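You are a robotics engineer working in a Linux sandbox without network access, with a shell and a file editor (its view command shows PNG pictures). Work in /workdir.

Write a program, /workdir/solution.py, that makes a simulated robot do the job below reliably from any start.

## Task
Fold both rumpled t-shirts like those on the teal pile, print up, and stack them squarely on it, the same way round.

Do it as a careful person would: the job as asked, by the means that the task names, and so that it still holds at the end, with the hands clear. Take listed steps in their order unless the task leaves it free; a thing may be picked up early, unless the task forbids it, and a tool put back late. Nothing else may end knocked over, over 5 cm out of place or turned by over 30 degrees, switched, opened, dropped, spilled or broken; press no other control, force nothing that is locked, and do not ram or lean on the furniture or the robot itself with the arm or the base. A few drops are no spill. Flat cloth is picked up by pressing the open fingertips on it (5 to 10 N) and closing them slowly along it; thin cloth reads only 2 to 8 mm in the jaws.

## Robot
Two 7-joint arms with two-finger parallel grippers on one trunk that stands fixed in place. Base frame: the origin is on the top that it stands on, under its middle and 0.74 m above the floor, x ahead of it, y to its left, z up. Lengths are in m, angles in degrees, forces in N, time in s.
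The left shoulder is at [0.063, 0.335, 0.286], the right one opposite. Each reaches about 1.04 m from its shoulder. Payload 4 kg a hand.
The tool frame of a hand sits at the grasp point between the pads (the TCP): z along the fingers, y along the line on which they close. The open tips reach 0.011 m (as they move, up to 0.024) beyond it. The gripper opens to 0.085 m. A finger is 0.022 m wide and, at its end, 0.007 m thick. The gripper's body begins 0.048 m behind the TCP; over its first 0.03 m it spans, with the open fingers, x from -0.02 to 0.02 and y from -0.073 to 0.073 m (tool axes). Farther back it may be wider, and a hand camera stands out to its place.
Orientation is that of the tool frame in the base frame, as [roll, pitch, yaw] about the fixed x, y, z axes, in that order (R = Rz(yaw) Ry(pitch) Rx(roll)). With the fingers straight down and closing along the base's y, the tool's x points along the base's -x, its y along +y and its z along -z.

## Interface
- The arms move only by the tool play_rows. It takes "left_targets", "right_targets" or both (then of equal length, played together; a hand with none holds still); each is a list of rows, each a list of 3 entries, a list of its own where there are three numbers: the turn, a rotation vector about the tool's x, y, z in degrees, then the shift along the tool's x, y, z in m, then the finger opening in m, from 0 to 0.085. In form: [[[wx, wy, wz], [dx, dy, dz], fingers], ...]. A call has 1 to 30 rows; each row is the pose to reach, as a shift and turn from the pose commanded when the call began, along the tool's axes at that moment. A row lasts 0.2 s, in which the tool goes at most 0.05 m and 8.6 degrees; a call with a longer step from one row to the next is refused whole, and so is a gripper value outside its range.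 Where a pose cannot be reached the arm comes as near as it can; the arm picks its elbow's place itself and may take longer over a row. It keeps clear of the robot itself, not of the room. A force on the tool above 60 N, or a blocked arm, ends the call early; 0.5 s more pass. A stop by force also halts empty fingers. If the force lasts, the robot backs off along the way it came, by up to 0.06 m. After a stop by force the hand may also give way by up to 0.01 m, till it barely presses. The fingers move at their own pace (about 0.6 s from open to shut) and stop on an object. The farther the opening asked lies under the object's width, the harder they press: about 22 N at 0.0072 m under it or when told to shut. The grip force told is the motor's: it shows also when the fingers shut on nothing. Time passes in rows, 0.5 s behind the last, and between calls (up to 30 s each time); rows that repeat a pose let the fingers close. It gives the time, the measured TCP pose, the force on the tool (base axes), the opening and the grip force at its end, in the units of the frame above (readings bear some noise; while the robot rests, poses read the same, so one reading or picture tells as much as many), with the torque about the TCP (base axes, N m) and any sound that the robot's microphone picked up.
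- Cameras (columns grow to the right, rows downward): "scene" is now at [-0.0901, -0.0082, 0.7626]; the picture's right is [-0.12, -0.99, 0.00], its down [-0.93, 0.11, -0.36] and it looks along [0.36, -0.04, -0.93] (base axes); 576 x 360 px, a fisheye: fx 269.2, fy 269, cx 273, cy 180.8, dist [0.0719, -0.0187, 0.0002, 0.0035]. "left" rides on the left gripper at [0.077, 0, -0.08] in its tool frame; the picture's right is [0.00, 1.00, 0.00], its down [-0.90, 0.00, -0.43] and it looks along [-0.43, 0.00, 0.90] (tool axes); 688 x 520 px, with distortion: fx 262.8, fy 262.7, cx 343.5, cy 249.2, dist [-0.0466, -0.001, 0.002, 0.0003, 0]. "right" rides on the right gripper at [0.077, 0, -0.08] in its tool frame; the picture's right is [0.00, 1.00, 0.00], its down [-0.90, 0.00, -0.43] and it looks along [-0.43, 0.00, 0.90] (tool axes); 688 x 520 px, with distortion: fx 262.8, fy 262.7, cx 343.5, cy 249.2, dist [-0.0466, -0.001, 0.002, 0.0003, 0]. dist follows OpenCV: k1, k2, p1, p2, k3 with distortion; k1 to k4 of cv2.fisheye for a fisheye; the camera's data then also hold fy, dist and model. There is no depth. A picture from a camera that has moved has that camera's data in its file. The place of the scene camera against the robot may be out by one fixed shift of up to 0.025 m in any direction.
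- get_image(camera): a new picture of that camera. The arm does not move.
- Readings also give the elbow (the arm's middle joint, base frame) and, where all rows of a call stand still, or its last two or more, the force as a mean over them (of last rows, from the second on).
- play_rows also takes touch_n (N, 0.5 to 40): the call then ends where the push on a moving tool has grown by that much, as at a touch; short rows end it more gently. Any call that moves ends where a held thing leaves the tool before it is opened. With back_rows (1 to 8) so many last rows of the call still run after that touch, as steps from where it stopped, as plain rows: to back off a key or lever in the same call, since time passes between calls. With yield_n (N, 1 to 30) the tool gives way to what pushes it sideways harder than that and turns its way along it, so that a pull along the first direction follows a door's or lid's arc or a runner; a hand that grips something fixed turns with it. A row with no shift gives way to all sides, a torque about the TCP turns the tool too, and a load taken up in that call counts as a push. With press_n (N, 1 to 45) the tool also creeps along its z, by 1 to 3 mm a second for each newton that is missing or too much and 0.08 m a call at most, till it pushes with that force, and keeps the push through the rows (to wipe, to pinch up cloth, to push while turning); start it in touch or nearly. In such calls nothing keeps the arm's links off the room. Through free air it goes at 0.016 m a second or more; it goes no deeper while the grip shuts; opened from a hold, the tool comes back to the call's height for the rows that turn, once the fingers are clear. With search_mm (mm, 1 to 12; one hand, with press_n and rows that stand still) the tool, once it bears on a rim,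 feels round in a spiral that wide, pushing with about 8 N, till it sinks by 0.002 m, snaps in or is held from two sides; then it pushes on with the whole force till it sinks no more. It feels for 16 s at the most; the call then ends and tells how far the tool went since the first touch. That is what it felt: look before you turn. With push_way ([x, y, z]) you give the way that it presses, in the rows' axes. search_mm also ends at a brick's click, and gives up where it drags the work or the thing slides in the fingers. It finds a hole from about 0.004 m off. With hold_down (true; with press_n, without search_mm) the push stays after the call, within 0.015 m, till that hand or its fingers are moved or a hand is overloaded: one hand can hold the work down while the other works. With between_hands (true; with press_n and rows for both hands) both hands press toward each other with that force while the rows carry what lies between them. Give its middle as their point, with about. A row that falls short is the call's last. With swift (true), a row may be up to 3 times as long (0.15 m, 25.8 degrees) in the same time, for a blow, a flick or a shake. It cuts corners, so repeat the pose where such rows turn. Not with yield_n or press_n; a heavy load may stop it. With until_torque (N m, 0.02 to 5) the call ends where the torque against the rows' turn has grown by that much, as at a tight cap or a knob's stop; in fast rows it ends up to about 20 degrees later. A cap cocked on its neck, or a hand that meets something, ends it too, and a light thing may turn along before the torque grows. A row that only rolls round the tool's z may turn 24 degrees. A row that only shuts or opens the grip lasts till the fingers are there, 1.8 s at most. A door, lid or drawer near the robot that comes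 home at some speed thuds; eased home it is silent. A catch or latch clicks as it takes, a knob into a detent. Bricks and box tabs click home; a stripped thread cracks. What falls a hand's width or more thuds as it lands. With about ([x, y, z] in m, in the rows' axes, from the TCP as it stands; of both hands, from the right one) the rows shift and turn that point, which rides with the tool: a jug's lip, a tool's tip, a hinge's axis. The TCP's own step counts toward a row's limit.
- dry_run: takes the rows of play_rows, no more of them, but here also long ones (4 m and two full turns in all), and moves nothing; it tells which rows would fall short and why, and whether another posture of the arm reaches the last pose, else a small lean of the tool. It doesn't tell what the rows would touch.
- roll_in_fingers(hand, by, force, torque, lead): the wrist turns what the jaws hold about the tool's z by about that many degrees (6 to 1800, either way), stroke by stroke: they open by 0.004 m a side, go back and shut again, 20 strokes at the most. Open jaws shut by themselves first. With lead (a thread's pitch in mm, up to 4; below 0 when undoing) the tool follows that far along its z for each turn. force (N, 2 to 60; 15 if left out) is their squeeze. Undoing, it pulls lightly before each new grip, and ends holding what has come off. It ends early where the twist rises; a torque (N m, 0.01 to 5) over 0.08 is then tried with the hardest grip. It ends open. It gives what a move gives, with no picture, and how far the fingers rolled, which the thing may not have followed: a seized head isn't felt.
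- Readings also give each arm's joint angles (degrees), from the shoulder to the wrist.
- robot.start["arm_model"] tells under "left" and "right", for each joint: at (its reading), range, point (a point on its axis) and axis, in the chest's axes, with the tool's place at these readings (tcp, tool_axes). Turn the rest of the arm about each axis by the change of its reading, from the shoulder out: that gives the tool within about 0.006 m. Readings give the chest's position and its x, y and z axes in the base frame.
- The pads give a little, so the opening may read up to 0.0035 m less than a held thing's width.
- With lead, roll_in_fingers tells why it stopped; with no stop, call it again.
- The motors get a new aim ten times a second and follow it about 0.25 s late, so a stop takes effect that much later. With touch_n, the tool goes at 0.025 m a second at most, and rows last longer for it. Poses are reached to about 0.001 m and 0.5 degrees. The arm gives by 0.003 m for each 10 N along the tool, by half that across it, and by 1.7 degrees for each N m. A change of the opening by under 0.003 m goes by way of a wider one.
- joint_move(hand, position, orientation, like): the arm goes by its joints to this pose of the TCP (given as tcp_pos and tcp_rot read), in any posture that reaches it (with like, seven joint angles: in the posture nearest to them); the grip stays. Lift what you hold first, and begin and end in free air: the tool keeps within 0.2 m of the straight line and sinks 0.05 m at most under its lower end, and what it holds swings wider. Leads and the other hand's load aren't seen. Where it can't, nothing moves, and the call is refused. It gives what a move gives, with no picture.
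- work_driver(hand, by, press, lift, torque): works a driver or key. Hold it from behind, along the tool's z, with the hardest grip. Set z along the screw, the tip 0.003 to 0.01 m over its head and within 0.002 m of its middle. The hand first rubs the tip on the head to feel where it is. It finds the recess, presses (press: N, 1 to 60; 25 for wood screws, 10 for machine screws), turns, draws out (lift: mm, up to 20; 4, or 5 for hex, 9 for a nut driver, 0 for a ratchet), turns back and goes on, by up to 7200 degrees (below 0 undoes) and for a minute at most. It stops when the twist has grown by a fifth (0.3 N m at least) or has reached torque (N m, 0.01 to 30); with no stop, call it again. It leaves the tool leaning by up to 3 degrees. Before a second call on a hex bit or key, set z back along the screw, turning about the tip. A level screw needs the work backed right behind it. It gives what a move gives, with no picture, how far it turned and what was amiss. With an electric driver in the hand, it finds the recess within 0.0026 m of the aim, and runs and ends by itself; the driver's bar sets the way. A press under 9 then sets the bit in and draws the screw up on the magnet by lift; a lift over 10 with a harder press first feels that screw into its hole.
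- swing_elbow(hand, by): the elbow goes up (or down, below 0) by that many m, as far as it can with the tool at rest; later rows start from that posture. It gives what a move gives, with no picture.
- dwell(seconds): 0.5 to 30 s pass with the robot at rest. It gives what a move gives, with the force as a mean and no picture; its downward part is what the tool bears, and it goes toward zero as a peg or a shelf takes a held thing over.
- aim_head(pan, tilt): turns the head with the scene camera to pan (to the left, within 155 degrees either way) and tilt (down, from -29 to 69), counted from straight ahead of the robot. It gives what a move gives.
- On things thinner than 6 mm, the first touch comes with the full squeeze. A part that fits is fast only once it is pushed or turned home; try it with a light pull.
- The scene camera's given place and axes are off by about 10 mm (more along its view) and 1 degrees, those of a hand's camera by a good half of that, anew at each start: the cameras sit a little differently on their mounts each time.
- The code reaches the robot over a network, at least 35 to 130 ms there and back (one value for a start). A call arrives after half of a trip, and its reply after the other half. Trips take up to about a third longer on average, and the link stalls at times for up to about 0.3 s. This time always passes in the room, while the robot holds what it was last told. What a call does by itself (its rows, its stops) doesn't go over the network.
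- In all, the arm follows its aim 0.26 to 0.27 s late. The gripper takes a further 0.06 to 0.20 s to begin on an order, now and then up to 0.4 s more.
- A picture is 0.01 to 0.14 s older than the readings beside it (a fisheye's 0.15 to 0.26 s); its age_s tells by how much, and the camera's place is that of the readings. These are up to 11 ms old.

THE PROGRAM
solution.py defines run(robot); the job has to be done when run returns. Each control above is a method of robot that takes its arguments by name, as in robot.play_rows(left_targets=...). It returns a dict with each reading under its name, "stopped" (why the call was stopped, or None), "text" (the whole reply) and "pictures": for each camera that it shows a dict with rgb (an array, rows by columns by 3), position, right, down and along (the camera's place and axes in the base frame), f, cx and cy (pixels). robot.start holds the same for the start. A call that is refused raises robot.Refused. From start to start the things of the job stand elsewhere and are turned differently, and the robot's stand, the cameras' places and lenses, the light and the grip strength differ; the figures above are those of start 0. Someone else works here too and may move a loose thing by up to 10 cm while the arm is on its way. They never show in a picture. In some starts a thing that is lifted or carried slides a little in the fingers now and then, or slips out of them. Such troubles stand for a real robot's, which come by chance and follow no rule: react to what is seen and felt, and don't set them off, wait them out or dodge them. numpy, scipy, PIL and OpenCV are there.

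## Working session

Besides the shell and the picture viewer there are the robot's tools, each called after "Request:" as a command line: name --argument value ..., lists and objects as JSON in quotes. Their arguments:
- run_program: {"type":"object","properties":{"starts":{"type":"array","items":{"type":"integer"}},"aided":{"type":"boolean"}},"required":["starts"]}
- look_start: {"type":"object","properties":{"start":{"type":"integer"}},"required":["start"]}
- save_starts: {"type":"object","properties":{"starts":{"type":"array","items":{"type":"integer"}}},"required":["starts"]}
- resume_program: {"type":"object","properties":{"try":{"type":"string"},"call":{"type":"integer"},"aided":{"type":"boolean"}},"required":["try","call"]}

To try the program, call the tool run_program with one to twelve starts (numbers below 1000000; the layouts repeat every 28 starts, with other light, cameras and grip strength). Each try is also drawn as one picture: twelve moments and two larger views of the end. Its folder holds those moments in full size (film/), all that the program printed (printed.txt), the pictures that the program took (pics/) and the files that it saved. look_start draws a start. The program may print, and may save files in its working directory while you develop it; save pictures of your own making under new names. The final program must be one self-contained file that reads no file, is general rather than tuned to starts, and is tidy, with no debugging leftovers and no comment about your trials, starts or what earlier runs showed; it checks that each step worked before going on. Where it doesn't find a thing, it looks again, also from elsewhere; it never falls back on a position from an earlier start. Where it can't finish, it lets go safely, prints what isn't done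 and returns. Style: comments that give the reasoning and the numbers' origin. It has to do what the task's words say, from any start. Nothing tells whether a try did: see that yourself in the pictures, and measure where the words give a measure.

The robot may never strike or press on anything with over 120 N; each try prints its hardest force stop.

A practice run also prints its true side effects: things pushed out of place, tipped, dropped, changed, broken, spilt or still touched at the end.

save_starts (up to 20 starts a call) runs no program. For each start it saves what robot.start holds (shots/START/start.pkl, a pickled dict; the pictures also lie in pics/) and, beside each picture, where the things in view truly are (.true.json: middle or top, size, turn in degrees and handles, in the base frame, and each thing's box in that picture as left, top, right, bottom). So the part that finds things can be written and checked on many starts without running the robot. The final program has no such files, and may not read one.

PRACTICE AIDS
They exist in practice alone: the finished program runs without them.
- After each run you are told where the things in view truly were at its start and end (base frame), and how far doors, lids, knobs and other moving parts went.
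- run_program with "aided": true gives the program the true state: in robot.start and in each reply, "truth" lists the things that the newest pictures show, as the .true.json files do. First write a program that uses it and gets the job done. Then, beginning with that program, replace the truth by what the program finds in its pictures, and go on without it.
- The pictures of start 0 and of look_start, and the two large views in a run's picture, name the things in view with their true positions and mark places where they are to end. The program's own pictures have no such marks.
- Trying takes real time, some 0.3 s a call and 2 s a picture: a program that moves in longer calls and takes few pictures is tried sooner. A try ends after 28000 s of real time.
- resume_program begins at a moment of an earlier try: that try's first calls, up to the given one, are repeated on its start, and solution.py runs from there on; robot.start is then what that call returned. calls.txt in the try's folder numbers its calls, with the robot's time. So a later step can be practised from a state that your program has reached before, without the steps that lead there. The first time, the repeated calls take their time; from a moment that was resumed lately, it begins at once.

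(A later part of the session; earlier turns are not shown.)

View /tmp/a.png

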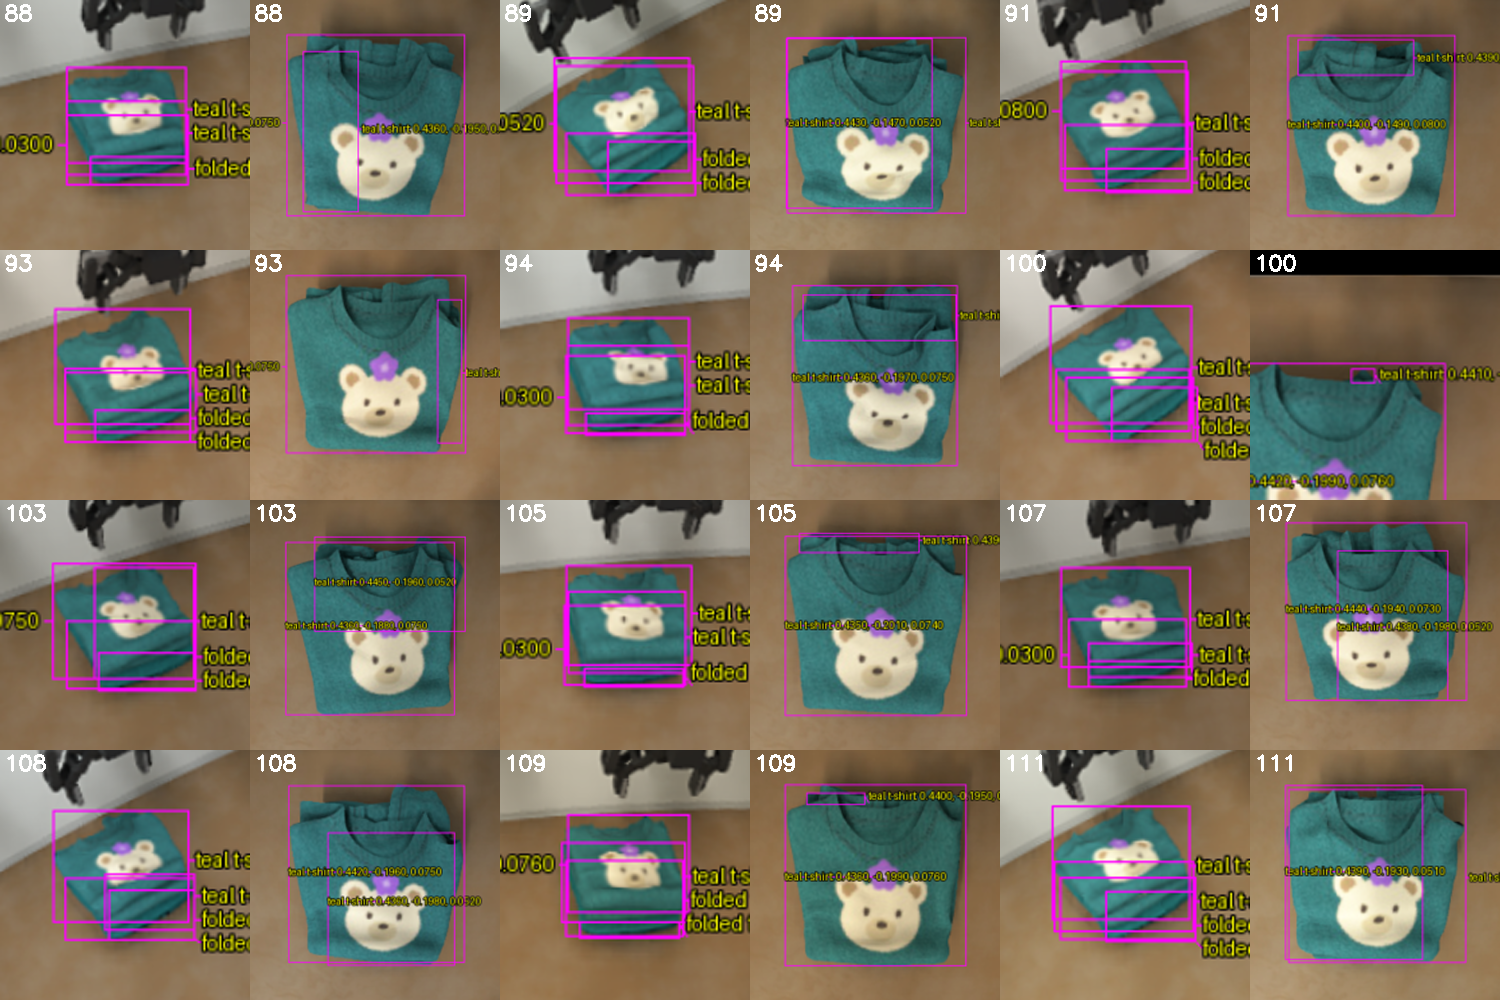

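View /workdir/runs/029_start91/film.png

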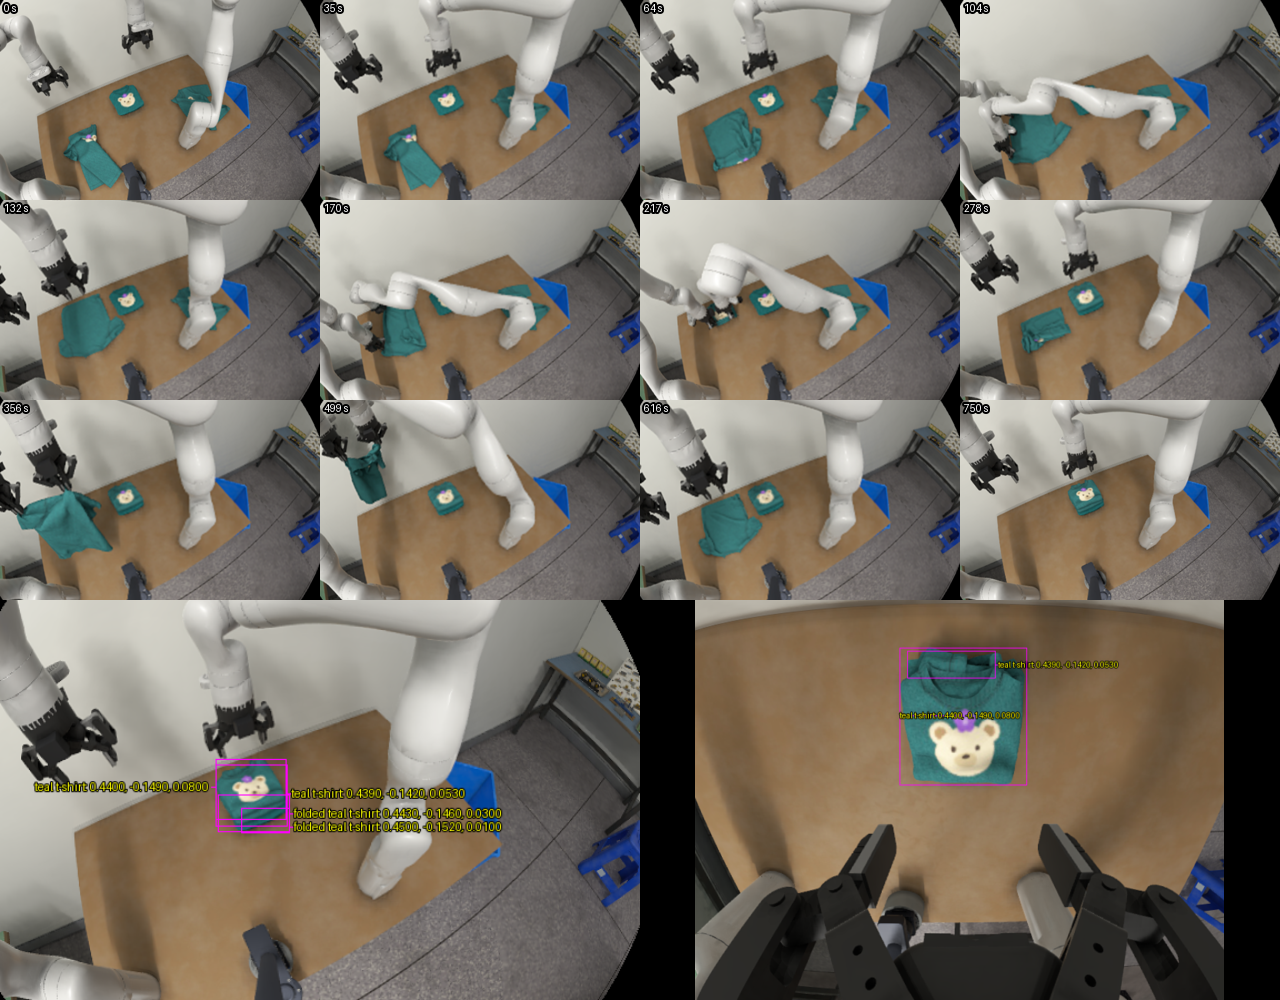

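View /workdir/runs/029_start89/film.png

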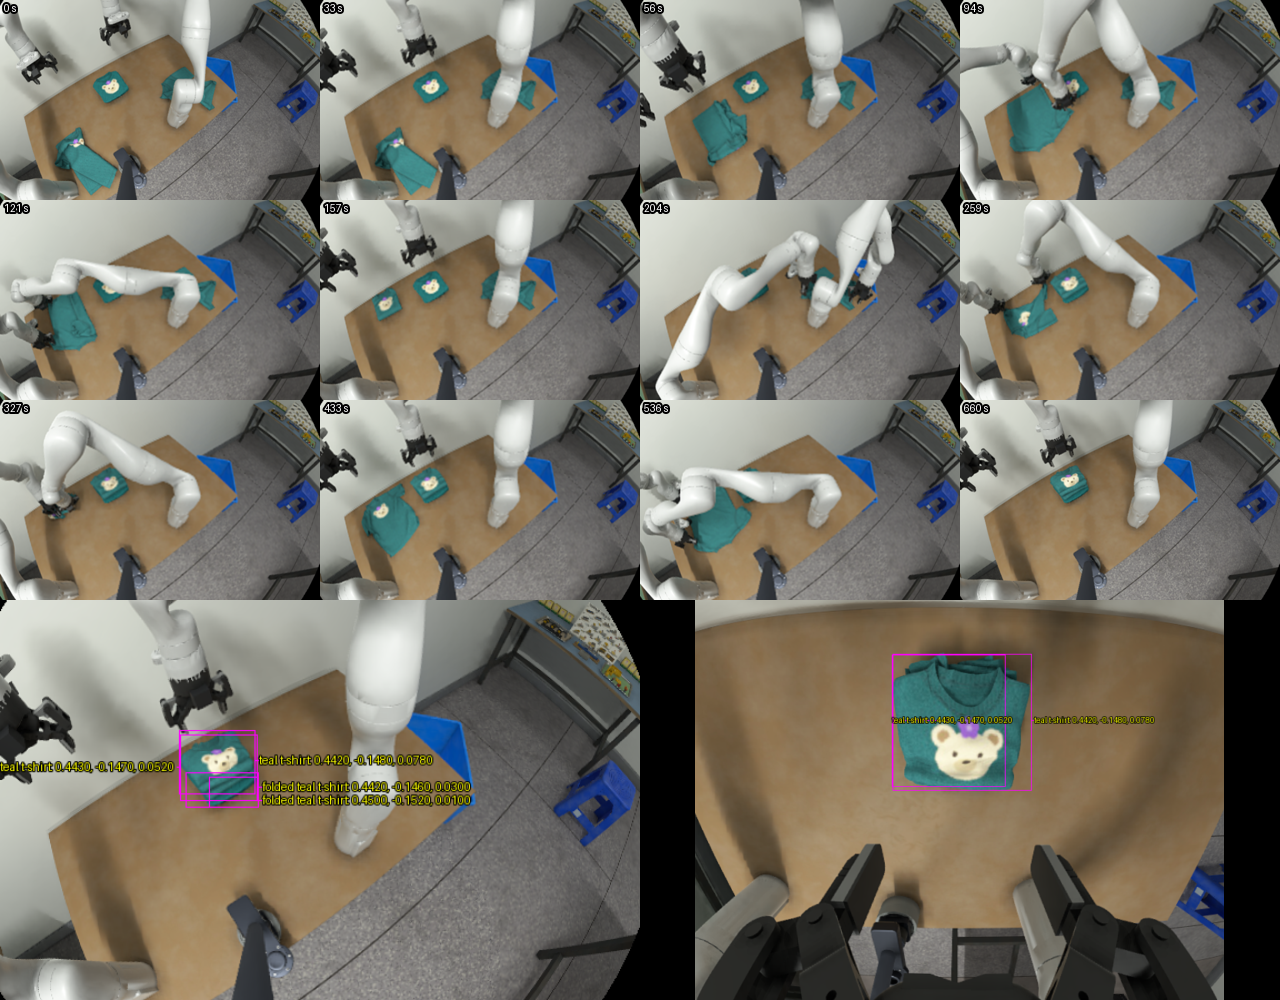

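```bash
cd /workdir; ls; cmp solution.py src/main.py && echo same; wc -l solution.py; ls runs | tail -15; sed -n 115,140p runs/029_start91/calls.txt; cat runs/029_start91/printed.txt
```

```text
dev
pics
runs
shots
solution.py
src
start0
same
1365 solution.py
026_start78
027_start72
028_start72
029_start100
029_start103
029_start105
029_start107
029_start108
029_start109
029_start111
029_start88
029_start89
029_start91
029_start93
029_start94
115 234.5 s joint_move
116 234.5 s get_image
117 237.8 s play_rows
118 241.0 s joint_move
119 241.0 s get_image
120 247.4 s play_rows
121 247.5 s get_image
122 249.2 s play_rows
123 251.5 s play_rows
124 259.1 s play_rows
125 260.2 s play_rows
126 262.1 s play_rows
127 265.9 s play_rows
128 267.4 s play_rows
129 269.2 s play_rows
130 271.4 s play_rows
131 277.6 s joint_move
132 277.6 s get_image
133 286.3 s play_rows
134 287.5 s play_rows
135 290.4 s play_rows
136 295.5 s play_rows
137 298.7 s play_rows
138 302.9 s play_rows
139 304.6 s play_rows
140 307.4 s play_rows
Setback: stopped in row 14 (left hand): the force on the tool passed its limit at 60 N (the readings are from after the stop); the commanded pose is now the measured one.
Setback: the shirt has moved.
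```

```bash
cd /workdir; cat src/a_arms.py
```

```text
"""Fold two rumpled t-shirts, print up, and stack them on the pile of folded ones.

Each shirt is hung from two hands to open it, laid face down beside the pile, folded in
at both sides, folded collar to hem and carried onto the pile. Every step begins with a
new picture, which checks the step before it and decides what comes next.
Lengths are in m, angles in degrees, forces in N.
"""
import contextlib
import itertools
import math
from dataclasses import dataclass, replace

import cv2
import numpy as np
from scipy import ndimage as ndi
from scipy.optimize import least_squares
from scipy.spatial.distance import cdist
from scipy.spatial.transform import Rotation


class Setback(Exception):
    """A step did not work out; the job goes on from a new look."""


class OutOfReach(Setback):
    """The hands cannot get to the cloth, or not on from there."""


class FellShort(Setback):
    """The robot stopped an arm short, to keep clear of itself."""


class Stuck(Exception):
    """The job cannot be finished."""


def unit(angle):
    return np.array([np.cos(np.radians(angle)), np.sin(np.radians(angle))])


def bearing(vector):
    return np.degrees(np.arctan2(vector[..., 1], vector[..., 0]))


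def wrap(angle):
    return (angle + 180) % 360 - 180


# ------------------------------------------------------------------------------ arms

HANDS = ("left", "right")
LEFT, RIGHT = 0, 1
SIDES = np.array([1, -1])

# A hand's pose is seven numbers: the point between the fingertips, three angles and the
# opening. At yaw 180 the camera is on the far side and the fingers close along y. Lean
# turns the hand about the closing line, which keeps both tips level; roll lowers one.
X, Y, Z, YAW, LEAN, ROLL, GAP = range(7)
FINGERS_DOWN = np.diag([-1.0, 1.0, -1.0])
TIP = 0.024                     # fingertips beyond the TCP (data sheet)
WRIST, FOREARM, UPPER_ARM = 0.31, 0.314, 0.421      # from the arm model's joint points
SHOULDERS = np.array([[0.063, 0.335, 0.286], [0.063, -0.335, 0.286]])
POSTS = np.array([[0, 0], [0.06, 0.33], [0.06, -0.33]])     # head pole and arm bases
POST_RADIUS, POST_TOPS = 0.055, np.array([0.85, 0.34, 0.34])

# Balls (x, y, z, radius in the tool frame) that cover the fingers, their linkages, the
# camera, the wrist's own camera housing and the body up to the wrist joint.
HAND_BALLS = np.array([
    [0, 0.03, -0.01, 0.016], [0, -0.03, -0.01, 0.016],
    [0, 0.047, -0.065, 0.023], [0, -0.047, -0.065, 0.023],
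    [0.068, 0, -0.09, 0.03], [0.045, 0.025, -0.19, 0.03], [0.045, -0.025, -0.19, 0.03],
    [0, 0, -0.105, 0.04], [0, 0, -0.15, 0.046], [0, 0, -0.2, 0.046],
    [0, 0, -0.255, 0.048], [0, 0, -0.31, 0.055]])
LINK_STATIONS = np.array([0.33, 0.67, 1.0])         # balls along forearm and upper arm
RADII = np.r_[HAND_BALLS[:, 3], [0.052] * 6]
# How far apart the balls of the two arms must be. The robot picks the elbows' places, so
# links get 0.012 more, and 0.03 from a gripper, to which the robot gives a wide berth.
BERTHS = RADII[:, None] + RADII
BERTHS[12:] += np.where(np.arange(18) < 11, 0.03, 0.012)
BERTHS = np.maximum(BERTHS, BERTHS.T)
CLEARANCE = 0.01                # kept on top of that
LEANS = np.arange(-55.0, 56.0, 5.0)
ROW_SHIFT, ROW_TURN = 0.042, 8.0        # a little under what one row may do
TRAVEL_HEIGHT = 0.12            # over the pile with both shirts on it


def tool_axes(poses):
    turn = Rotation.from_euler("ZYX", poses[..., YAW:GAP].reshape(-1, 3), degrees=True)
    return (turn.as_matrix() @ FINGERS_DOWN).reshape(*poses.shape[:-1], 3, 3)


def altered(poses, hands=(LEFT, RIGHT), **values):
    """A copy of both hands' poses with some entries (xy, z, yaw, ...) set anew."""
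    columns = dict(xy=slice(X, Z), z=Z, yaw=YAW, lean=LEAN, roll=ROLL, gap=GAP)
    poses = poses.copy()
    for name, value in values.items():
        poses[list(hands), columns[name]] = value
    return poses


def subdivide(stations, shift=ROW_SHIFT):
    """Poses of both hands, a row apart, on straight lines through the stations."""
    path = [stations[0]]
    for start, end in zip(stations, stations[1:]):
        step = end - start
        rows = max(np.linalg.norm(step[:, :YAW], axis=1).max() / shift,
                   np.linalg.norm(step[:, YAW:GAP], axis=1).max() / ROW_TURN)
        rows = max(1, int(np.ceil(rows - 1e-6)))
        path += [start + step * row / rows for row in range(1, rows + 1)]


@dataclass
class Room:
    """What the arms have to keep clear of; the robot only keeps clear of itself."""
    far_edge: float = 0.55      # the wall stands right behind it; cautious until seen
    pile: "Frame" = None
    pile_top: float = 0.0


def elbow_for(hand, wrist):
    """The elbow's place when it is as high as it can be."""
    span = np.linalg.norm(wrist - SHOULDERS[hand], axis=-1, keepdims=True)
    along = (wrist - SHOULDERS[hand]) / span
    up = np.array([0, 0, 1]) - along[..., 2:] * along
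    up /= np.linalg.norm(up, axis=-1, keepdims=True)
    foot = np.minimum((UPPER_ARM**2 - FOREARM**2 + span**2) / (2 * span), UPPER_ARM)
    return SHOULDERS[hand] + foot * along + np.sqrt(UPPER_ARM**2 - foot**2) * up


def arm_balls(hand, poses, room):
    """The balls that cover an arm, and by how much (m) each pose breaks a limit."""
    axes = tool_axes(poses)
    tcp = poses[..., :YAW] - TIP * axes[..., 2]
    balls = tcp[..., None, :] + np.einsum("...ij,kj->...ki", axes, HAND_BALLS[:, :3])
    wrist, shoulder = tcp - WRIST * axes[..., 2], SHOULDERS[hand]
    span, elbow = np.linalg.norm(wrist - shoulder, axis=-1), elbow_for(hand, wrist)
    bend = np.degrees(np.arccos(np.clip(np.sum((wrist - elbow) * axes[..., 2], -1) / FOREARM, -1, 1)))
    twist = np.abs(poses[..., YAW] - 180 - bearing(wrist - shoulder))

    # Joint 4 allows spans of 0.245 to 0.735, joint 6 a bend of 117, joint 7 a twist of
    # 175, of which the elbow's swing takes some. A degree is counted as 3 mm.
    excess = [0.258 - span, span - 0.715, 0.003 * (bend - 110), 0.003 * (twist - 150)]
    radii = HAND_BALLS[:, 3]
    excess.append((balls[..., 0] + radii - room.far_edge - 0.008).max(-1))
    to_posts = np.linalg.norm(balls[..., None, :2] - POSTS, axis=-1)
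    into_posts = np.minimum(POST_RADIUS - to_posts, POST_TOPS - balls[..., 2:])
    excess.append((into_posts.max(-1) + radii + CLEARANCE).max(-1))
    floor = 0.015
    if room.pile is not None:
        over_pile = room.pile.outside(balls[..., 2:, :2]) < 0.7 * radii[2:]
        floor = np.where(over_pile, room.pile_top + 0.005, floor)
    excess.append((floor + radii[2:] - balls[..., 2:, 2]).max(-1))

    stations = LINK_STATIONS[:, None]
    forearm = wrist[..., None, :] + stations * (elbow - wrist)[..., None, :]
    upper_arm = elbow[..., None, :] + stations * (shoulder - elbow)[..., None, :]
    return np.concatenate([balls, forearm, upper_arm], -2), np.maximum(np.max(excess, 0), 0)


@dataclass
class Plan:
    path: np.ndarray
    cost: float
    excess: float

    @property
    def fits(self):
        return self.excess < 0.005      # the limits above hold that much in reserve


def plan_leans(stations, room, keep_first=True, keep_last=False):
    """Choose both hands' lean along a path: in reach, clear, and as upright as may be.

    Dynamic programming over all pairs of leans, row by row.
    """
    path = subdivide(stations)
    rows, count = len(path), len(LEANS)
    poses = np.repeat(path[:, :, None], count, 2)
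    poses[..., LEAN] = LEANS
    (left, left_excess), (right, right_excess) = (
        arm_balls(hand, poses[:, hand], room) for hand in (LEFT, RIGHT))
    gaps = np.empty((rows, count, count))
    for row in range(rows):
        apart = cdist(left[row].reshape(-1, 3), right[row].reshape(-1, 3))
        apart = apart.reshape(count, len(RADII), count, len(RADII))
        gaps[row] = (apart - BERTHS[:, None]).min(1).min(-1)
    excess = left_excess[:, :, None] + right_excess[:, None, :] + np.maximum(CLEARANCE - gaps, 0)
    # Leaning costs most down at the cloth, where the pads should meet it squarely.
    weight = np.where(path[..., Z] < 0.03, 1.0, 0.2)
    tilt = weight[..., None] * (LEANS / 20) ** 2
    cost = (2000 * excess + 20 * np.maximum(0.025 - gaps, 0)
            + tilt[:, LEFT, :, None] + tilt[:, RIGHT, None, :])
    for row, keep in ((0, keep_first), (-1, keep_last)):
        if keep:
            index = tuple(np.abs(LEANS - path[row, :, LEAN, None]).argmin(1))
            cost[row] = np.inf
            cost[row][index] = 0
    change = np.abs(LEANS[:, None] - LEANS)
    change = np.where(change <= 15, 0.15 * (change / 5) ** 2, np.inf)
    for row in range(1, rows):
        best = (cost[row - 1][:, None, :] + change[:, :, None]).min(0)
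        cost[row] += (best[:, :, None] + change).min(1)
    worst, step_cost = 0, 0
    for row in reversed(range(rows)):
        index = np.unravel_index((cost[row] + step_cost).argmin(), (count, count))
        step_cost = change[index[LEFT]][:, None] + change[index[RIGHT]]
        if row or not keep_first:
            path[row, :, LEAN] = LEANS[list(index)]
            worst = max(worst, excess[row][index])
    if keep_first:      # a path that begins outside a limit may work its way back in
        worst -= excess[0][index]
    return Plan(path, cost[-1].min(), worst if np.isfinite(cost[-1].min()) else np.inf)


class Arms:
    """Moves both hands along planned paths and knows what they were last told."""

    def __init__(self, robot, room):
        self.robot, self.room, self.reply = robot, room, robot.start
        self.pose = np.zeros((2, 7))
        for hand, name in enumerate(HANDS):
            # Joint 7 tells on which side of its stop the hand is, and so which way is free.
            forearm = np.subtract(self.reply[name + "_tcp_pos"], self.reply[name + "_elbow"])
            yaw = 180 + bearing(forearm) - SIDES[hand] * self.reply[name + "_joint angles"][6]
            self.pose[hand] = self.measured(hand, yaw, min(self.width(hand), 0.085))

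    def width(self, hand):
        return self.reply[HANDS[hand] + "_gripper_width"]

    def measured(self, hand, near_yaw, gap):
        """The pose that the hand is being sent to, as far as the readings tell."""
        name = HANDS[hand]
        axes = Rotation.from_euler("xyz", self.reply[name + "_tcp_rot"], degrees=True).as_matrix()
        yaw, lean, roll = Rotation.from_matrix(axes @ FINGERS_DOWN).as_euler("ZYX", degrees=True)
        give = np.array([0.00015, 0.00015, 0.0003]) * self.reply[name + "_wrist_force"]   # m per N
        tip = self.reply[name + "_tcp_pos"] + TIP * axes[:, 2] - give
        return np.array([*tip, near_yaw + wrap(yaw - near_yaw), lean, roll, gap])

    def play(self, stations, hands=(LEFT, RIGHT), shift=ROW_SHIFT, **options):
        """Go straight through the stations, without planning."""
        path = subdivide([self.pose, *stations], shift)[1:]
        for first in range(0, len(path), 30):
            part, targets = path[first:first + 30], {}
            for hand in hands:
                start, axes = tool_axes(self.pose[hand]), tool_axes(part[:, hand])
                turns = Rotation.from_matrix(start.T @ axes).as_rotvec(degrees=True)
                shifts = (part[:, hand, :YAW] - TIP * axes[..., 2]
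                          - self.pose[hand, :YAW] + TIP * start[:, 2]) @ start
                gaps = part[:, hand, GAP].clip(0, 0.085)
                targets[HANDS[hand] + "_targets"] = [
                    list(row) for row in zip(turns.tolist(), shifts.tolist(), gaps.tolist())]
            self.reply = self.robot.play_rows(**targets, **options)
            stopped, missed = self.reply["stopped"], 0
            for hand in hands:
                goal = part[-1, hand]
                now = self.measured(hand, part[:, hand, YAW].mean(), goal[GAP])
                # Poses are reached to 0.001 and half a degree, so a degree counts as 0.002.
                error = np.abs(now - goal)
                miss = max(np.linalg.norm(error[:YAW]), 0.002 * error[YAW:GAP].max())
                self.pose[hand] = now if stopped or options or miss > 0.003 else goal
                missed = max(missed, miss)
            if stopped and "touch_n" in options and "left the tool" not in stopped:
                return
            if stopped:
                raise Setback(stopped)
            if missed > 0.025 and not options:
                raise FellShort("an arm fell short of its goal")

    def follow(self, stations):
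        """Go through the stations with whatever lean they need."""
        plan = plan_leans([self.pose, *stations], self.room)
        if not plan.fits:
            raise Setback("the path is out of reach")
        self.play(plan.path[1:])

    def way_to(self, goal):
        """A plan for empty hands: both at once, else one by one, else by a detour."""
        first = altered(self.pose, z=np.maximum(self.pose[:, Z], TRAVEL_HEIGHT))
        last = altered(goal, z=np.maximum(goal[:, Z], TRAVEL_HEIGHT))
        apart = altered(last, xy=[[0.38, 0.25], [0.38, -0.25]], z=0.2, yaw=180, roll=0)
        ways = [[]]
        for lead, other in ((LEFT, RIGHT), (RIGHT, LEFT)):
            halfway, aside = first.copy(), apart.copy()
            halfway[lead], aside[lead] = last[lead], last[lead]
            ways += [[halfway], [aside]]
        plans = []
        for way in ways + [[apart]]:
            stations = [self.pose, first, *way, last, goal]
            moves = [now for before, now in zip(stations, stations[1:]) if (now != before).any()]
            plans.append(plan_leans([self.pose, *moves], self.room, keep_last=True))
            plans[-1].path[-1] = goal
            if plans[-1].fits:
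                break
        return min(plans, key=lambda plan: plan.excess)

    def travel(self, goal, retries=2):
        """Take empty hands to the goal, unless they are there."""
        apart = np.abs(goal - self.pose).max(0)
        if apart[:YAW].max() < 0.004 and apart[YAW:GAP].max() < 2 and apart[GAP] < 0.01:
            return
        plan = self.way_to(goal)
        if plan.excess > 0.02:      # rather use up the margins than be stuck
            raise Setback("there is no clear way for the hands")
        try:
            self.play(plan.path[1:])
        except FellShort:
            if not retries:
                raise
            self.travel(goal, retries - 1)

    def square_up(self):
        """Bring each arm back into an upright plane, with the hand staying where it is.

        The elbow drifts sideways from move to move, until joint 1 runs into its stop.
        """
        for hand, name in enumerate(HANDS):
            joints = self.reply[name + "_joint angles"]
            if abs(joints[2]) < 30:
                continue
            wrist = self.pose[hand, :YAW] - (TIP + WRIST) * tool_axes(self.pose[hand])[:, 2]
            reach = wrist - SHOULDERS[hand]
            elbow = elbow_for(hand, wrist)
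            upper, fore = (np.degrees(np.arctan2(link[:2] @ unit(bearing(reach)), link[2]))
                           for link in (elbow - SHOULDERS[hand], wrist - elbow))
            like = [-SIDES[hand] * bearing(reach), upper, 0, fore - upper, 0, 180 - fore,
                    SIDES[hand] * (180 + bearing(reach) - self.pose[hand, YAW])]
            try:
                self.reply = self.robot.joint_move(hand=name, position=self.reply[name + "_tcp_pos"],
                                                   orientation=self.reply[name + "_tcp_rot"],
                                                   like=[float(angle) for angle in like])
            except self.robot.Refused:
                continue
            self.pose[hand] = self.measured(hand, self.pose[hand, YAW], self.pose[hand, GAP])
```

```bash
cd /workdir; sed -n 1,420p src/c_job.py
```

```text
# --------------------------------------------------------------------------- the job

PINCH_GAP = 0.04                # gathers a ridge of 2 cm, deep enough to hold
EDGE_GAP = 0.03                 # for folding a side in, which needs less of a hold
WIDE_GAP = 0.048                # reaches from a shoulder's edge onto the side folded in
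LOOSE_GAP = 0.035               # frees the ridge; opening wider would drag the cloth
THICK_ROLL = 4.0                # puts the outer fingertip 3 mm lower, beside many layers
PINCH_PRESS = 7.0               # the middle of the 5 to 10 N that the cloth wants
HOVER = 0.055                   # over the highest rumple
EMPTY = 0.0008                  # jaws that read less hold no cloth, or too little
HANG_HEIGHT = 0.45              # a shirt of 0.4 hangs free from here
LEAST_SPAN = 0.17               # of hands side by side, whose linkages span 0.146
HEM_TO_EDGE = 0.05              # leaves room between the hands and the wall
LOOK_HEIGHT = 0.42              # a hand camera takes in a whole shirt from here
PACKET_THICKNESS = 0.022        # a folded shirt, as those of the pile
PINCH_PULL = 0.01               # how far a pinch draws the cloth behind it in
ASIDE = np.array([0, 0.08])     # room left of the work place, for drawing sleeves out
TUCKED = 0.7                    # with less of it out, a sleeve cannot be folded in fully
HALF_DOUBLED = 0.105            # a body's half with the edge turned over by its sleeve
MOST_STEPS = 40                 # for one shirt, which needs 8 when all goes well

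# The creases of a side at the sleeve and at the hem, from the pile's edge. The shoulders
# spread by that much in the last fold; the hem's flaps stay down only if they are wide.
CREASES = np.array([-0.007, -0.012])
# Paths for turning an edge over: (how far along, how high), as shares of the distance.
# A half circle about the crease would keep the cloth taut and drag it; a fifth lower
# leaves it slack.
ARCH = [((1 - np.cos(angle)) / 2, 0.4 * np.sin(angle)) for angle in np.linspace(0, np.pi, 11)[1:]]
# A long flap would buckle with the arch's slack. Hanging cloth has its crease halfway
# along plus half the height, so from the top that sum stays the same: a slope of 45.
RAMP = [(0.04, 0.16), (0.15, 0.33), (0.33, 0.45), (0.55, 0.47), (1, 0)]
# Laying a shirt that hangs from its hem: (ahead of the work place's middle, height).
# The hands go a little farther ahead than they sink, which keeps the cloth smooth.
LAYING = [(-0.21, 0.41), (-0.2, 0.35), (-0.07, 0.245), (0.135, 0.036), (0.184, 0.011)]


@dataclass
class Spot:
    """Where to pinch, and the direction from the inner finger to the outer one."""
    point: np.ndarray
    outward: float
    gap: float = PINCH_GAP
    roll: float = 0.0


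@dataclass
class Shirt:
    """A shirt as one picture shows it."""
    view: View
    mask: np.ndarray

    @property
    def print(self):
        """What is not teal within the outline: surer than its colour where little shows."""
        return ndi.binary_opening(self.mask & ~self.view.teal & ~self.view.table)


@dataclass
class Progress:
    """What has been done to the shirt in hand, as far as a picture cannot tell."""
    stage: str = "rumpled"      # then open, flat or drawn, folded, stacked
    drawings: int = 0           # how often it has been drawn sideways
    sides_in: frozenset = frozenset()


def edge_spot(mask, start, outward, within=0.0, gap=PINCH_GAP, roll=0.0):
    """A pinch with the outer finger at the cloth's edge, or that far within it."""
    return Spot(edge_along(mask, start, outward) - (within + gap / 2) * unit(outward), outward, gap, roll)


def either_hand(spots):
    """All ways to share the spots out between the hands."""
    return [dict(zip(hands, spots)) for hands in itertools.permutations((LEFT, RIGHT), len(spots))]


def side_edges(mask, frame, side):
    """The points of one side's edge at the sleeve and just short of the hem."""
    local = frame.to_local(MAP[mask]) * [1, side]
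    upper = local[local[:, 0] < 0]
    sleeve = np.clip(upper[upper[:, 1] > upper[:, 1].max() - 0.025, 0].mean(), -0.12, -0.04)
    return np.array([edge_along(mask, frame.to_table([along, 0]), frame.heading + 90 * side)
                     for along in (sleeve, HALF_LENGTH - 0.02)])


def sleeve_share(mask, frame, side):
    """How much of a sleeve stands out beside the body, from 0 to about 1."""
    along, across = (frame.to_local(MAP[mask]) * [1, side]).T
    return area((along < 0.03) & (across > HALF_BODY + 0.005)) / SLEEVE_AREA


def corner_choices(left, right):
    """Ways to pinch two corners: best along the line between them, which keeps it straight."""
    outward = bearing(left - right)
    # A hand can only lean across its closing line, as a long reach needs.
    return [[{LEFT: Spot(left, outward + turn), RIGHT: Spot(right, outward + 180)} for turn in turns]
            for turns in ([0], [90, 60, 120])]


def fold_route(poses, hands, targets, height, shape, turn=0.0):
    """Stations that turn the held edge over to the targets."""
    hands = list(hands)
    end = altered(poses, hands, xy=targets, z=height, roll=0, yaw=poses[hands, YAW] + turn)
    # Even the narrowest flap has to clear the held ridge of 0.02.
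    distance = np.maximum(np.linalg.norm((end - poses)[hands, :Z], axis=1), 0.055)
    stations = [poses + (end - poses) * along for along, _ in shape]
    return [altered(station, hands, z=station[hands, Z] + high * distance)
            for station, (_, high) in zip(stations, shape)]


def abreast(poses, centre, height, span, heading=0.0):
    """Both hands side by side, a span apart, facing the heading."""
    return altered(poses, xy=centre + np.outer(SIDES, unit(heading + 90)) * span / 2,
                   z=height, yaw=180 + heading, roll=0)


def span_of(poses):
    return np.linalg.norm(poses[LEFT, :Z] - poses[RIGHT, :Z])


class Job:
    """The steps of the job, and the choice between them."""

    def __init__(self, robot):
        self.robot, self.room = robot, Room()
        self.arms = Arms(robot, self.room)
        self.mounts = np.zeros((2, 6))
        self.top = None         # the pile's top shirt when it was last seen
        self.holding = []
        self.setbacks = 0       # since the last step that worked
        self.mendings = 0       # tries to make the folded shirt in hand tidier
        self.stacked = 0
        self.faults = []

    # ---- looking

    def view(self, hand, height=CLOTH_HEIGHT):
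        picture = self.robot.get_image(camera=HANDS[hand])["pictures"][HANDS[hand]]
        return View(picture, self.mounts[hand], height, self.room.far_edge if self.top else np.inf)

    @staticmethod
    def look_pose(point, height=LOOK_HEIGHT):
        """A pose that has the point in the middle of the picture's free part.

        That part looks straight down at a lean of 7; the camera is 0.07 ahead of the tips.
        Nearer to the robot than 0.24 the wrist cannot bend enough, so the hand leans.
        """
        x = max(point[0] - 0.05, 0.24)
        lean = 7 - np.degrees(np.arctan2(x + 0.07 - point[0], height + 0.1))
        return np.array([x, point[1], height, 180, 5 * round(lean / 5), 0, 0.085])

    def work_centre(self):
        """The middle of the free place, left of the pile, where shirts are laid out."""
        pile = self.room.pile
        return np.array([self.room.far_edge - HEM_TO_EDGE - HALF_LENGTH,
                         pile.centre[1] + pile.width / 2 + HALF_BODY + 0.06])

    def rest_pose(self):
        """The left camera over the work place and the right one over the pile."""
        return np.array([self.look_pose(self.work_centre()), self.look_pose(self.room.pile.centre, 0.27)])

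    def survey(self):
        """Find the pile and the table's far edge, and calibrate the cameras on the pile."""
        arms, room = self.arms, self.room
        start = np.array([[0.36, y, 0.4, 180, 10, 0, 0.085] for y in (0.1, -0.35)])
        # Draw back before turning, or the cameras would swing into the wall.
        arms.play([altered(arms.pose, xy=start[:, :Z])])
        arms.square_up()
        arms.play([start])
        for shift in ([0, 0], [-0.1, 0], [0, -0.15], [0, 0.15]):
            arms.travel(altered(start, xy=start[:, :Z] + shift))
            views = [self.view(hand, 0.04) for hand in (LEFT, RIGHT)]
            found = folded_shirts(views[RIGHT]) or folded_shirts(views[LEFT])
            if found:
                break
        else:
            raise Stuck("the pile was not found")
        room.pile, room.pile_top = found[0], 0.04
        room.far_edge = self.far_edge(views[LEFT].picture) - 0.01      # not calibrated yet
        self.calibrate(views)
        room.far_edge = self.far_edge(views[LEFT].picture)
        self.top = self.look_at_pile()
        room.pile = replace(self.top)

    def far_edge(self, picture):
        """How far ahead the table ends, in a picture of the left camera."""
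        table = ndi.binary_opening(View(picture, self.mounts[LEFT], 0).table, iterations=2)
        ahead = np.abs(MAP[0, :, 1] - picture["position"][1]) < 0.15
        return np.median(np.where(table, MAP[..., 0], 0)[:, ahead].max(0))

    def calibrate(self, views):
        """Find how the hand cameras sit on their mounts, and the pile's height.

        The pile's flower is seen from several sides and heights; the mounts are right
        when all lines of sight meet. That takes errors of about 9 mm down to 2.
        """
        arms, room = self.arms, self.room
        sightings = list(enumerate(views))
        aside = np.array([0.33, min(room.pile.centre[1] - 0.35, -0.5), 0.3, 180, 0, 0, 0.085])
        for offset, height, yaw, lean in (((0, 0.1), 0.3, 265, -10), ((-0.07, 0.08), 0.16, 180, 0),
                                          ((-0.02, 0.02), 0.3, 110, 20)):
            try:
                arms.travel(np.array([[*(room.pile.centre + offset), height, yaw, lean, 0, 0.085], aside]))
                sightings.append((LEFT, self.view(LEFT, 0.04)))
            except Setback:
                continue
        arms.travel(self.rest_pose())
        sightings.append((RIGHT, self.view(RIGHT, 0.04)))

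        rays = []
        for hand, view in sightings:
            flower = view.flower_near(room.pile.centre, 0.08)
            if flower is not None and sample(depth_map(view.seen), flower) > 0.02:
                position, axes = camera_pose(view.picture, self.mounts[hand])
                rays.append((hand, view.picture, ([*flower, view.height] - position) @ axes))
        spread = np.array([0.004] * 3 + [0.008] * 3)    # the mounts' stated play, per axis

        def misses(values):
            mounts, flower = values[:12].reshape(2, 6), values[12:]
            errors = [(mounts / spread).ravel(), [(flower[2] - 0.04) / 0.006]]
            for hand, picture, ray in rays:
                position, axes = camera_pose(picture, mounts[hand])
                sight = axes @ ray
                hit = position + sight * (flower[2] - position[2]) / sight[2]
                errors.append((hit - flower)[:2] / 0.0006)      # a third of a pixel
            return np.concatenate(errors)

        result = least_squares(misses, [0] * 12 + [*room.pile.centre, 0.04], x_scale=0.01)
        if np.abs(result.fun).max() < 5:        # else the pile moved meanwhile
            self.mounts, room.pile_top = result.x[:12].reshape(2, 6), result.x[14]

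    def look_at_pile(self):
        """The frame of the pile's top shirt; notes it if its print does not show in full."""
        room = self.room
        for shift in ([0, 0], [-0.06, -0.06], [0.03, -0.1]):
            poses = self.rest_pose()
            poses[RIGHT, :Z] += shift
            self.arms.travel(poses)
            # The outline is that of the top shirt's rounded side, half its thickness down.
            view = self.view(RIGHT, room.pile_top - PACKET_THICKNESS / 2)
            for top in folded_shirts(view):
                if np.linalg.norm(top.centre - room.pile.centre) < 0.13:    # it may be moved by 0.1
                    shirt = Shirt(view, view.cloth & (top.outside(MAP) < 0))
                    if self.stacked and area(shirt.print) < BEAR_AREA:
                        self.faults.append(f"the print of shirt {self.stacked} is partly hidden")
                    return top
        raise Setback("the pile does not show a folded shirt")

    def track_pile(self):
        """Move the pile's frame as its top shirt has moved since the last look.

        So both shirts are aimed at the pile as it was given, and errors do not add up.
        """
        pile, before, self.top = self.room.pile, self.top, self.look_at_pile()
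        pile.centre = self.top.to_table(before.to_local(pile.centre))
        pile.heading += wrap(self.top.heading - before.heading)

    def look_at_shirt(self, places):
        """The first loose shirt seen from over one of the places, in full view."""
        for place in places:
            for _ in range(3):
                hand = LEFT if place[1] > self.room.pile.centre[1] + 0.1 else RIGHT
                poses = self.rest_pose()
                poses[hand] = self.look_pose(place)
                if hand == LEFT and place[1] < poses[RIGHT, Y] + 0.22:
                    poses[RIGHT, Y] = place[1] - 0.22
                self.arms.travel(poses)
                self.arms.square_up()
                view = self.view(hand)
                found = blobs(view.cloth & ~self.hidden_by_pile(view), SHIRT_AREA)
                if not found:
                    break
                shirt = Shirt(view, min(found, key=lambda blob: np.linalg.norm(middle(blob) - place)))
                cut = depth_map(view.seen)[shirt.mask].min() < 2 * CELL
                centre = (MAP[shirt.mask].min(0) + MAP[shirt.mask].max(0)) / 2
                if not cut or np.linalg.norm(centre - place) < 0.02:
                    return shirt
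                place = centre
            else:
                return shirt
        raise Stuck("no loose shirt was found")

    def hidden_by_pile(self, view):
        """The cells that the pile covers in a view of the table top."""
        camera = view.picture["position"]
        covered = [self.room.pile.outside(MAP + (camera[:2] - MAP) * height / camera[2]) < 0.02
                   for height in np.linspace(0, self.room.pile_top, 3)]
        return np.any(covered, 0)

    # ---- taking hold and letting go

    def take(self, shirt, choices, route):
        """Pinch the shirt at the first of the choices from which the route can be run.

        A choice maps hands to spots; route gives the stations that follow the pinch.
        Returns the choice taken.
        """
        # After a setback the next best way is tried.
        ways = list(itertools.islice(self.pinch_ways(choices, route), self.setbacks + 1))
        if not ways:
            raise OutOfReach("the cloth is out of reach")
        spots, down, way = ways[-1]
        hands = list(spots)
        self.arms.play(way)
        if not self.setbacks:       # a high heap can look moved every time
            self.check_unmoved(shirt, hands[0])
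        self.pinch(down, hands)
        for _ in range(2):
            missed = [hand for hand in hands if self.arms.width(hand) < EMPTY]
            if missed:      # try again, a little farther into the cloth
                for hand in missed:
                    down[hand, :Z] -= 0.008 * unit(spots[hand].outward)
                lifted = altered(self.arms.pose, missed, z=0.025)
                self.arms.play([lifted, altered(lifted, missed, gap=down[missed, GAP])], missed)
                self.pinch(down, missed)
        self.holding = hands
        self.check_hold()
        return spots

    def pinch_ways(self, choices, route):
        """Spots, the poses at them and the way there: group by group, the cheapest first."""
        for group in choices:
            plans = [(self.plan_pinch(spots, yaws, route), spots) for spots in group
                     for yaws in itertools.product((90, 270), repeat=len(spots))]
            for plan, spots in sorted((pair for pair in plans if pair[0]), key=lambda pair: pair[0].cost):
                down = next(poses for poses in plan.path if poses[list(spots), Z].max() < 1e-6)
                way = self.arms.way_to(altered(down, spots, z=HOVER))
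                if way.fits:
                    yield spots, down, way.path[1:]

    def plan_pinch(self, spots, near_yaws, route):
        """The plan for pinching with each hand turned one of the two possible ways."""
        down = self.rest_pose()
        down[:, Y], down[:, Z] = (0.36, -0.42), 0.25    # where an idle hand waits
        down[:, X] = 0.4
        for (hand, spot), near_yaw in zip(spots.items(), near_yaws):
            # The fingers close along yaw + 90; a positive roll lowers the one at yaw - 90.
            yaw = near_yaw + (spot.outward + 90 - near_yaw + 90) % 180 - 90
            roll = spot.roll * unit(spot.outward) @ unit(yaw - 90)
            down[hand] = [*spot.point, 0, yaw, 0, roll, spot.gap]
            if abs(yaw - 180 - bearing(spot.point - SHOULDERS[hand, :2])) > 150:
                return None
        stations = [altered(down, spots, z=HOVER), down, *route(down, spots)]
        plan = plan_leans(stations, self.room, keep_first=False)
        plan.cost += np.sum(((down[:, YAW] - 180) / 50) ** 2)       # far from the joint's stops
        return plan if plan.fits else None

    def check_unmoved(self, shirt, hand):
        """Make sure from close by that nobody has moved the shirt since it was seen."""
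        view = self.view(hand)
        depth = depth_map(shirt.mask)
        close = np.linalg.norm(MAP - self.arms.pose[hand, :Z], axis=-1) < 0.1
        close &= shirt.view.seen & ~self.hidden_by_pile(view)
        # Rumples seen at a slant shift the outline by up to 2 cm.
        if area(close & ((view.table & (depth > 0.015)) | (view.teal & (depth < -0.02)))) > 0.0006:
            raise Setback("the shirt has moved")

    def pinch(self, down, hands):
        """Press the open fingertips on the cloth and close them slowly along it."""
        # A leaning or rolled fingertip touches with its corner, that much earlier.
        corner = (0.011 * np.abs(np.sin(np.radians(down[hands, LEAN])))
                  + down[hands, GAP] / 2 * np.abs(np.sin(np.radians(down[hands, ROLL]))))
        self.arms.play([altered(down, hands, z=corner + 0.003)], hands, shift=0.025)
        here = self.arms.pose.copy()
        # Rows that only close the grip would each wait for the fingers, so these also
        # turn the hand by a trifle: two rows to build up the push, five to close.
        gap, yaw = here[hands, GAP], here[hands, YAW]
        closing = [altered(here, hands, gap=gap * (1 - row / 5), yaw=yaw + 0.6 * row) for row in range(1, 6)]
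        shut = [altered(here, hands, gap=0, yaw=yaw + turn) for turn in (1.5, 0)]
        self.arms.play([here, here, *closing, *shut], hands, press_n=PINCH_PRESS)

    def check_hold(self):
        if any(self.arms.width(hand) < EMPTY / 4 for hand in self.holding):
            raise Setback("a hand holds no cloth")

    def carry(self, stations):
        self.arms.follow(stations)
        self.check_hold()

    def let_go(self):
        """Open the fingers a little and lift them."""
        hands, self.holding = self.holding, []
        opened = altered(self.arms.pose, hands, gap=LOOSE_GAP)
        self.arms.play([opened, opened, altered(opened, hands, z=opened[hands, Z] + 0.05)], hands)

    def caught_hands(self):
        """The hands that still have the shirt on an open finger.

        They are raised well away from the pile, where their cameras look past the
        fingertips at the table's near edge, which is bare once a shirt is laid out.
        """
        poses = np.array([self.look_pose((0.3, self.work_centre()[1] + 0.1 * side)) for side in SIDES])
        self.arms.travel(altered(poses, gap=LOOSE_GAP))
        caught = []
        for hand in (LEFT, RIGHT):
            under_tips = (np.abs(MAP - poses[hand, :Z]) < [0.012, 0.05]).all(-1)
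            # Cloth that hangs from a finger is at least as wide as that, 0.022.
            if area(self.view(hand, LOOK_HEIGHT - 0.035).teal & under_tips) > 0.0002:
                caught.append(hand)
        return caught

    def pull_off(self, caught):
        """Trail a caught shirt under the other hand, hold it down there and pull free."""
        arms, place = self.arms, self.work_centre() + ASIDE - [0.05, 0]
        for _ in range(3):
            hand, other = caught[0], 1 - caught[0]
            trail = np.array([0, 0.1 * SIDES[hand]])
            arms.follow([abreast(arms.pose, place - trail, LOOK_HEIGHT, LEAST_SPAN),
                         abreast(arms.pose, place + trail, 0.03, LEAST_SPAN)])
            # Under twice a pinch's push the cloth slips at about 20 N, which limits the pull.
            down = altered(arms.pose, [other], z=0.012)
            arms.play([down] * 8, [other], press_n=2 * PINCH_PRESS, hold_down=True)
            arms.play([altered(arms.pose, [hand], z=LOOK_HEIGHT)], [hand])
            caught = self.caught_hands()
            if not caught:
                return
        raise Stuck("a shirt would not come off a finger")

    def move_cloth(self, shirt, choices, route):
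```

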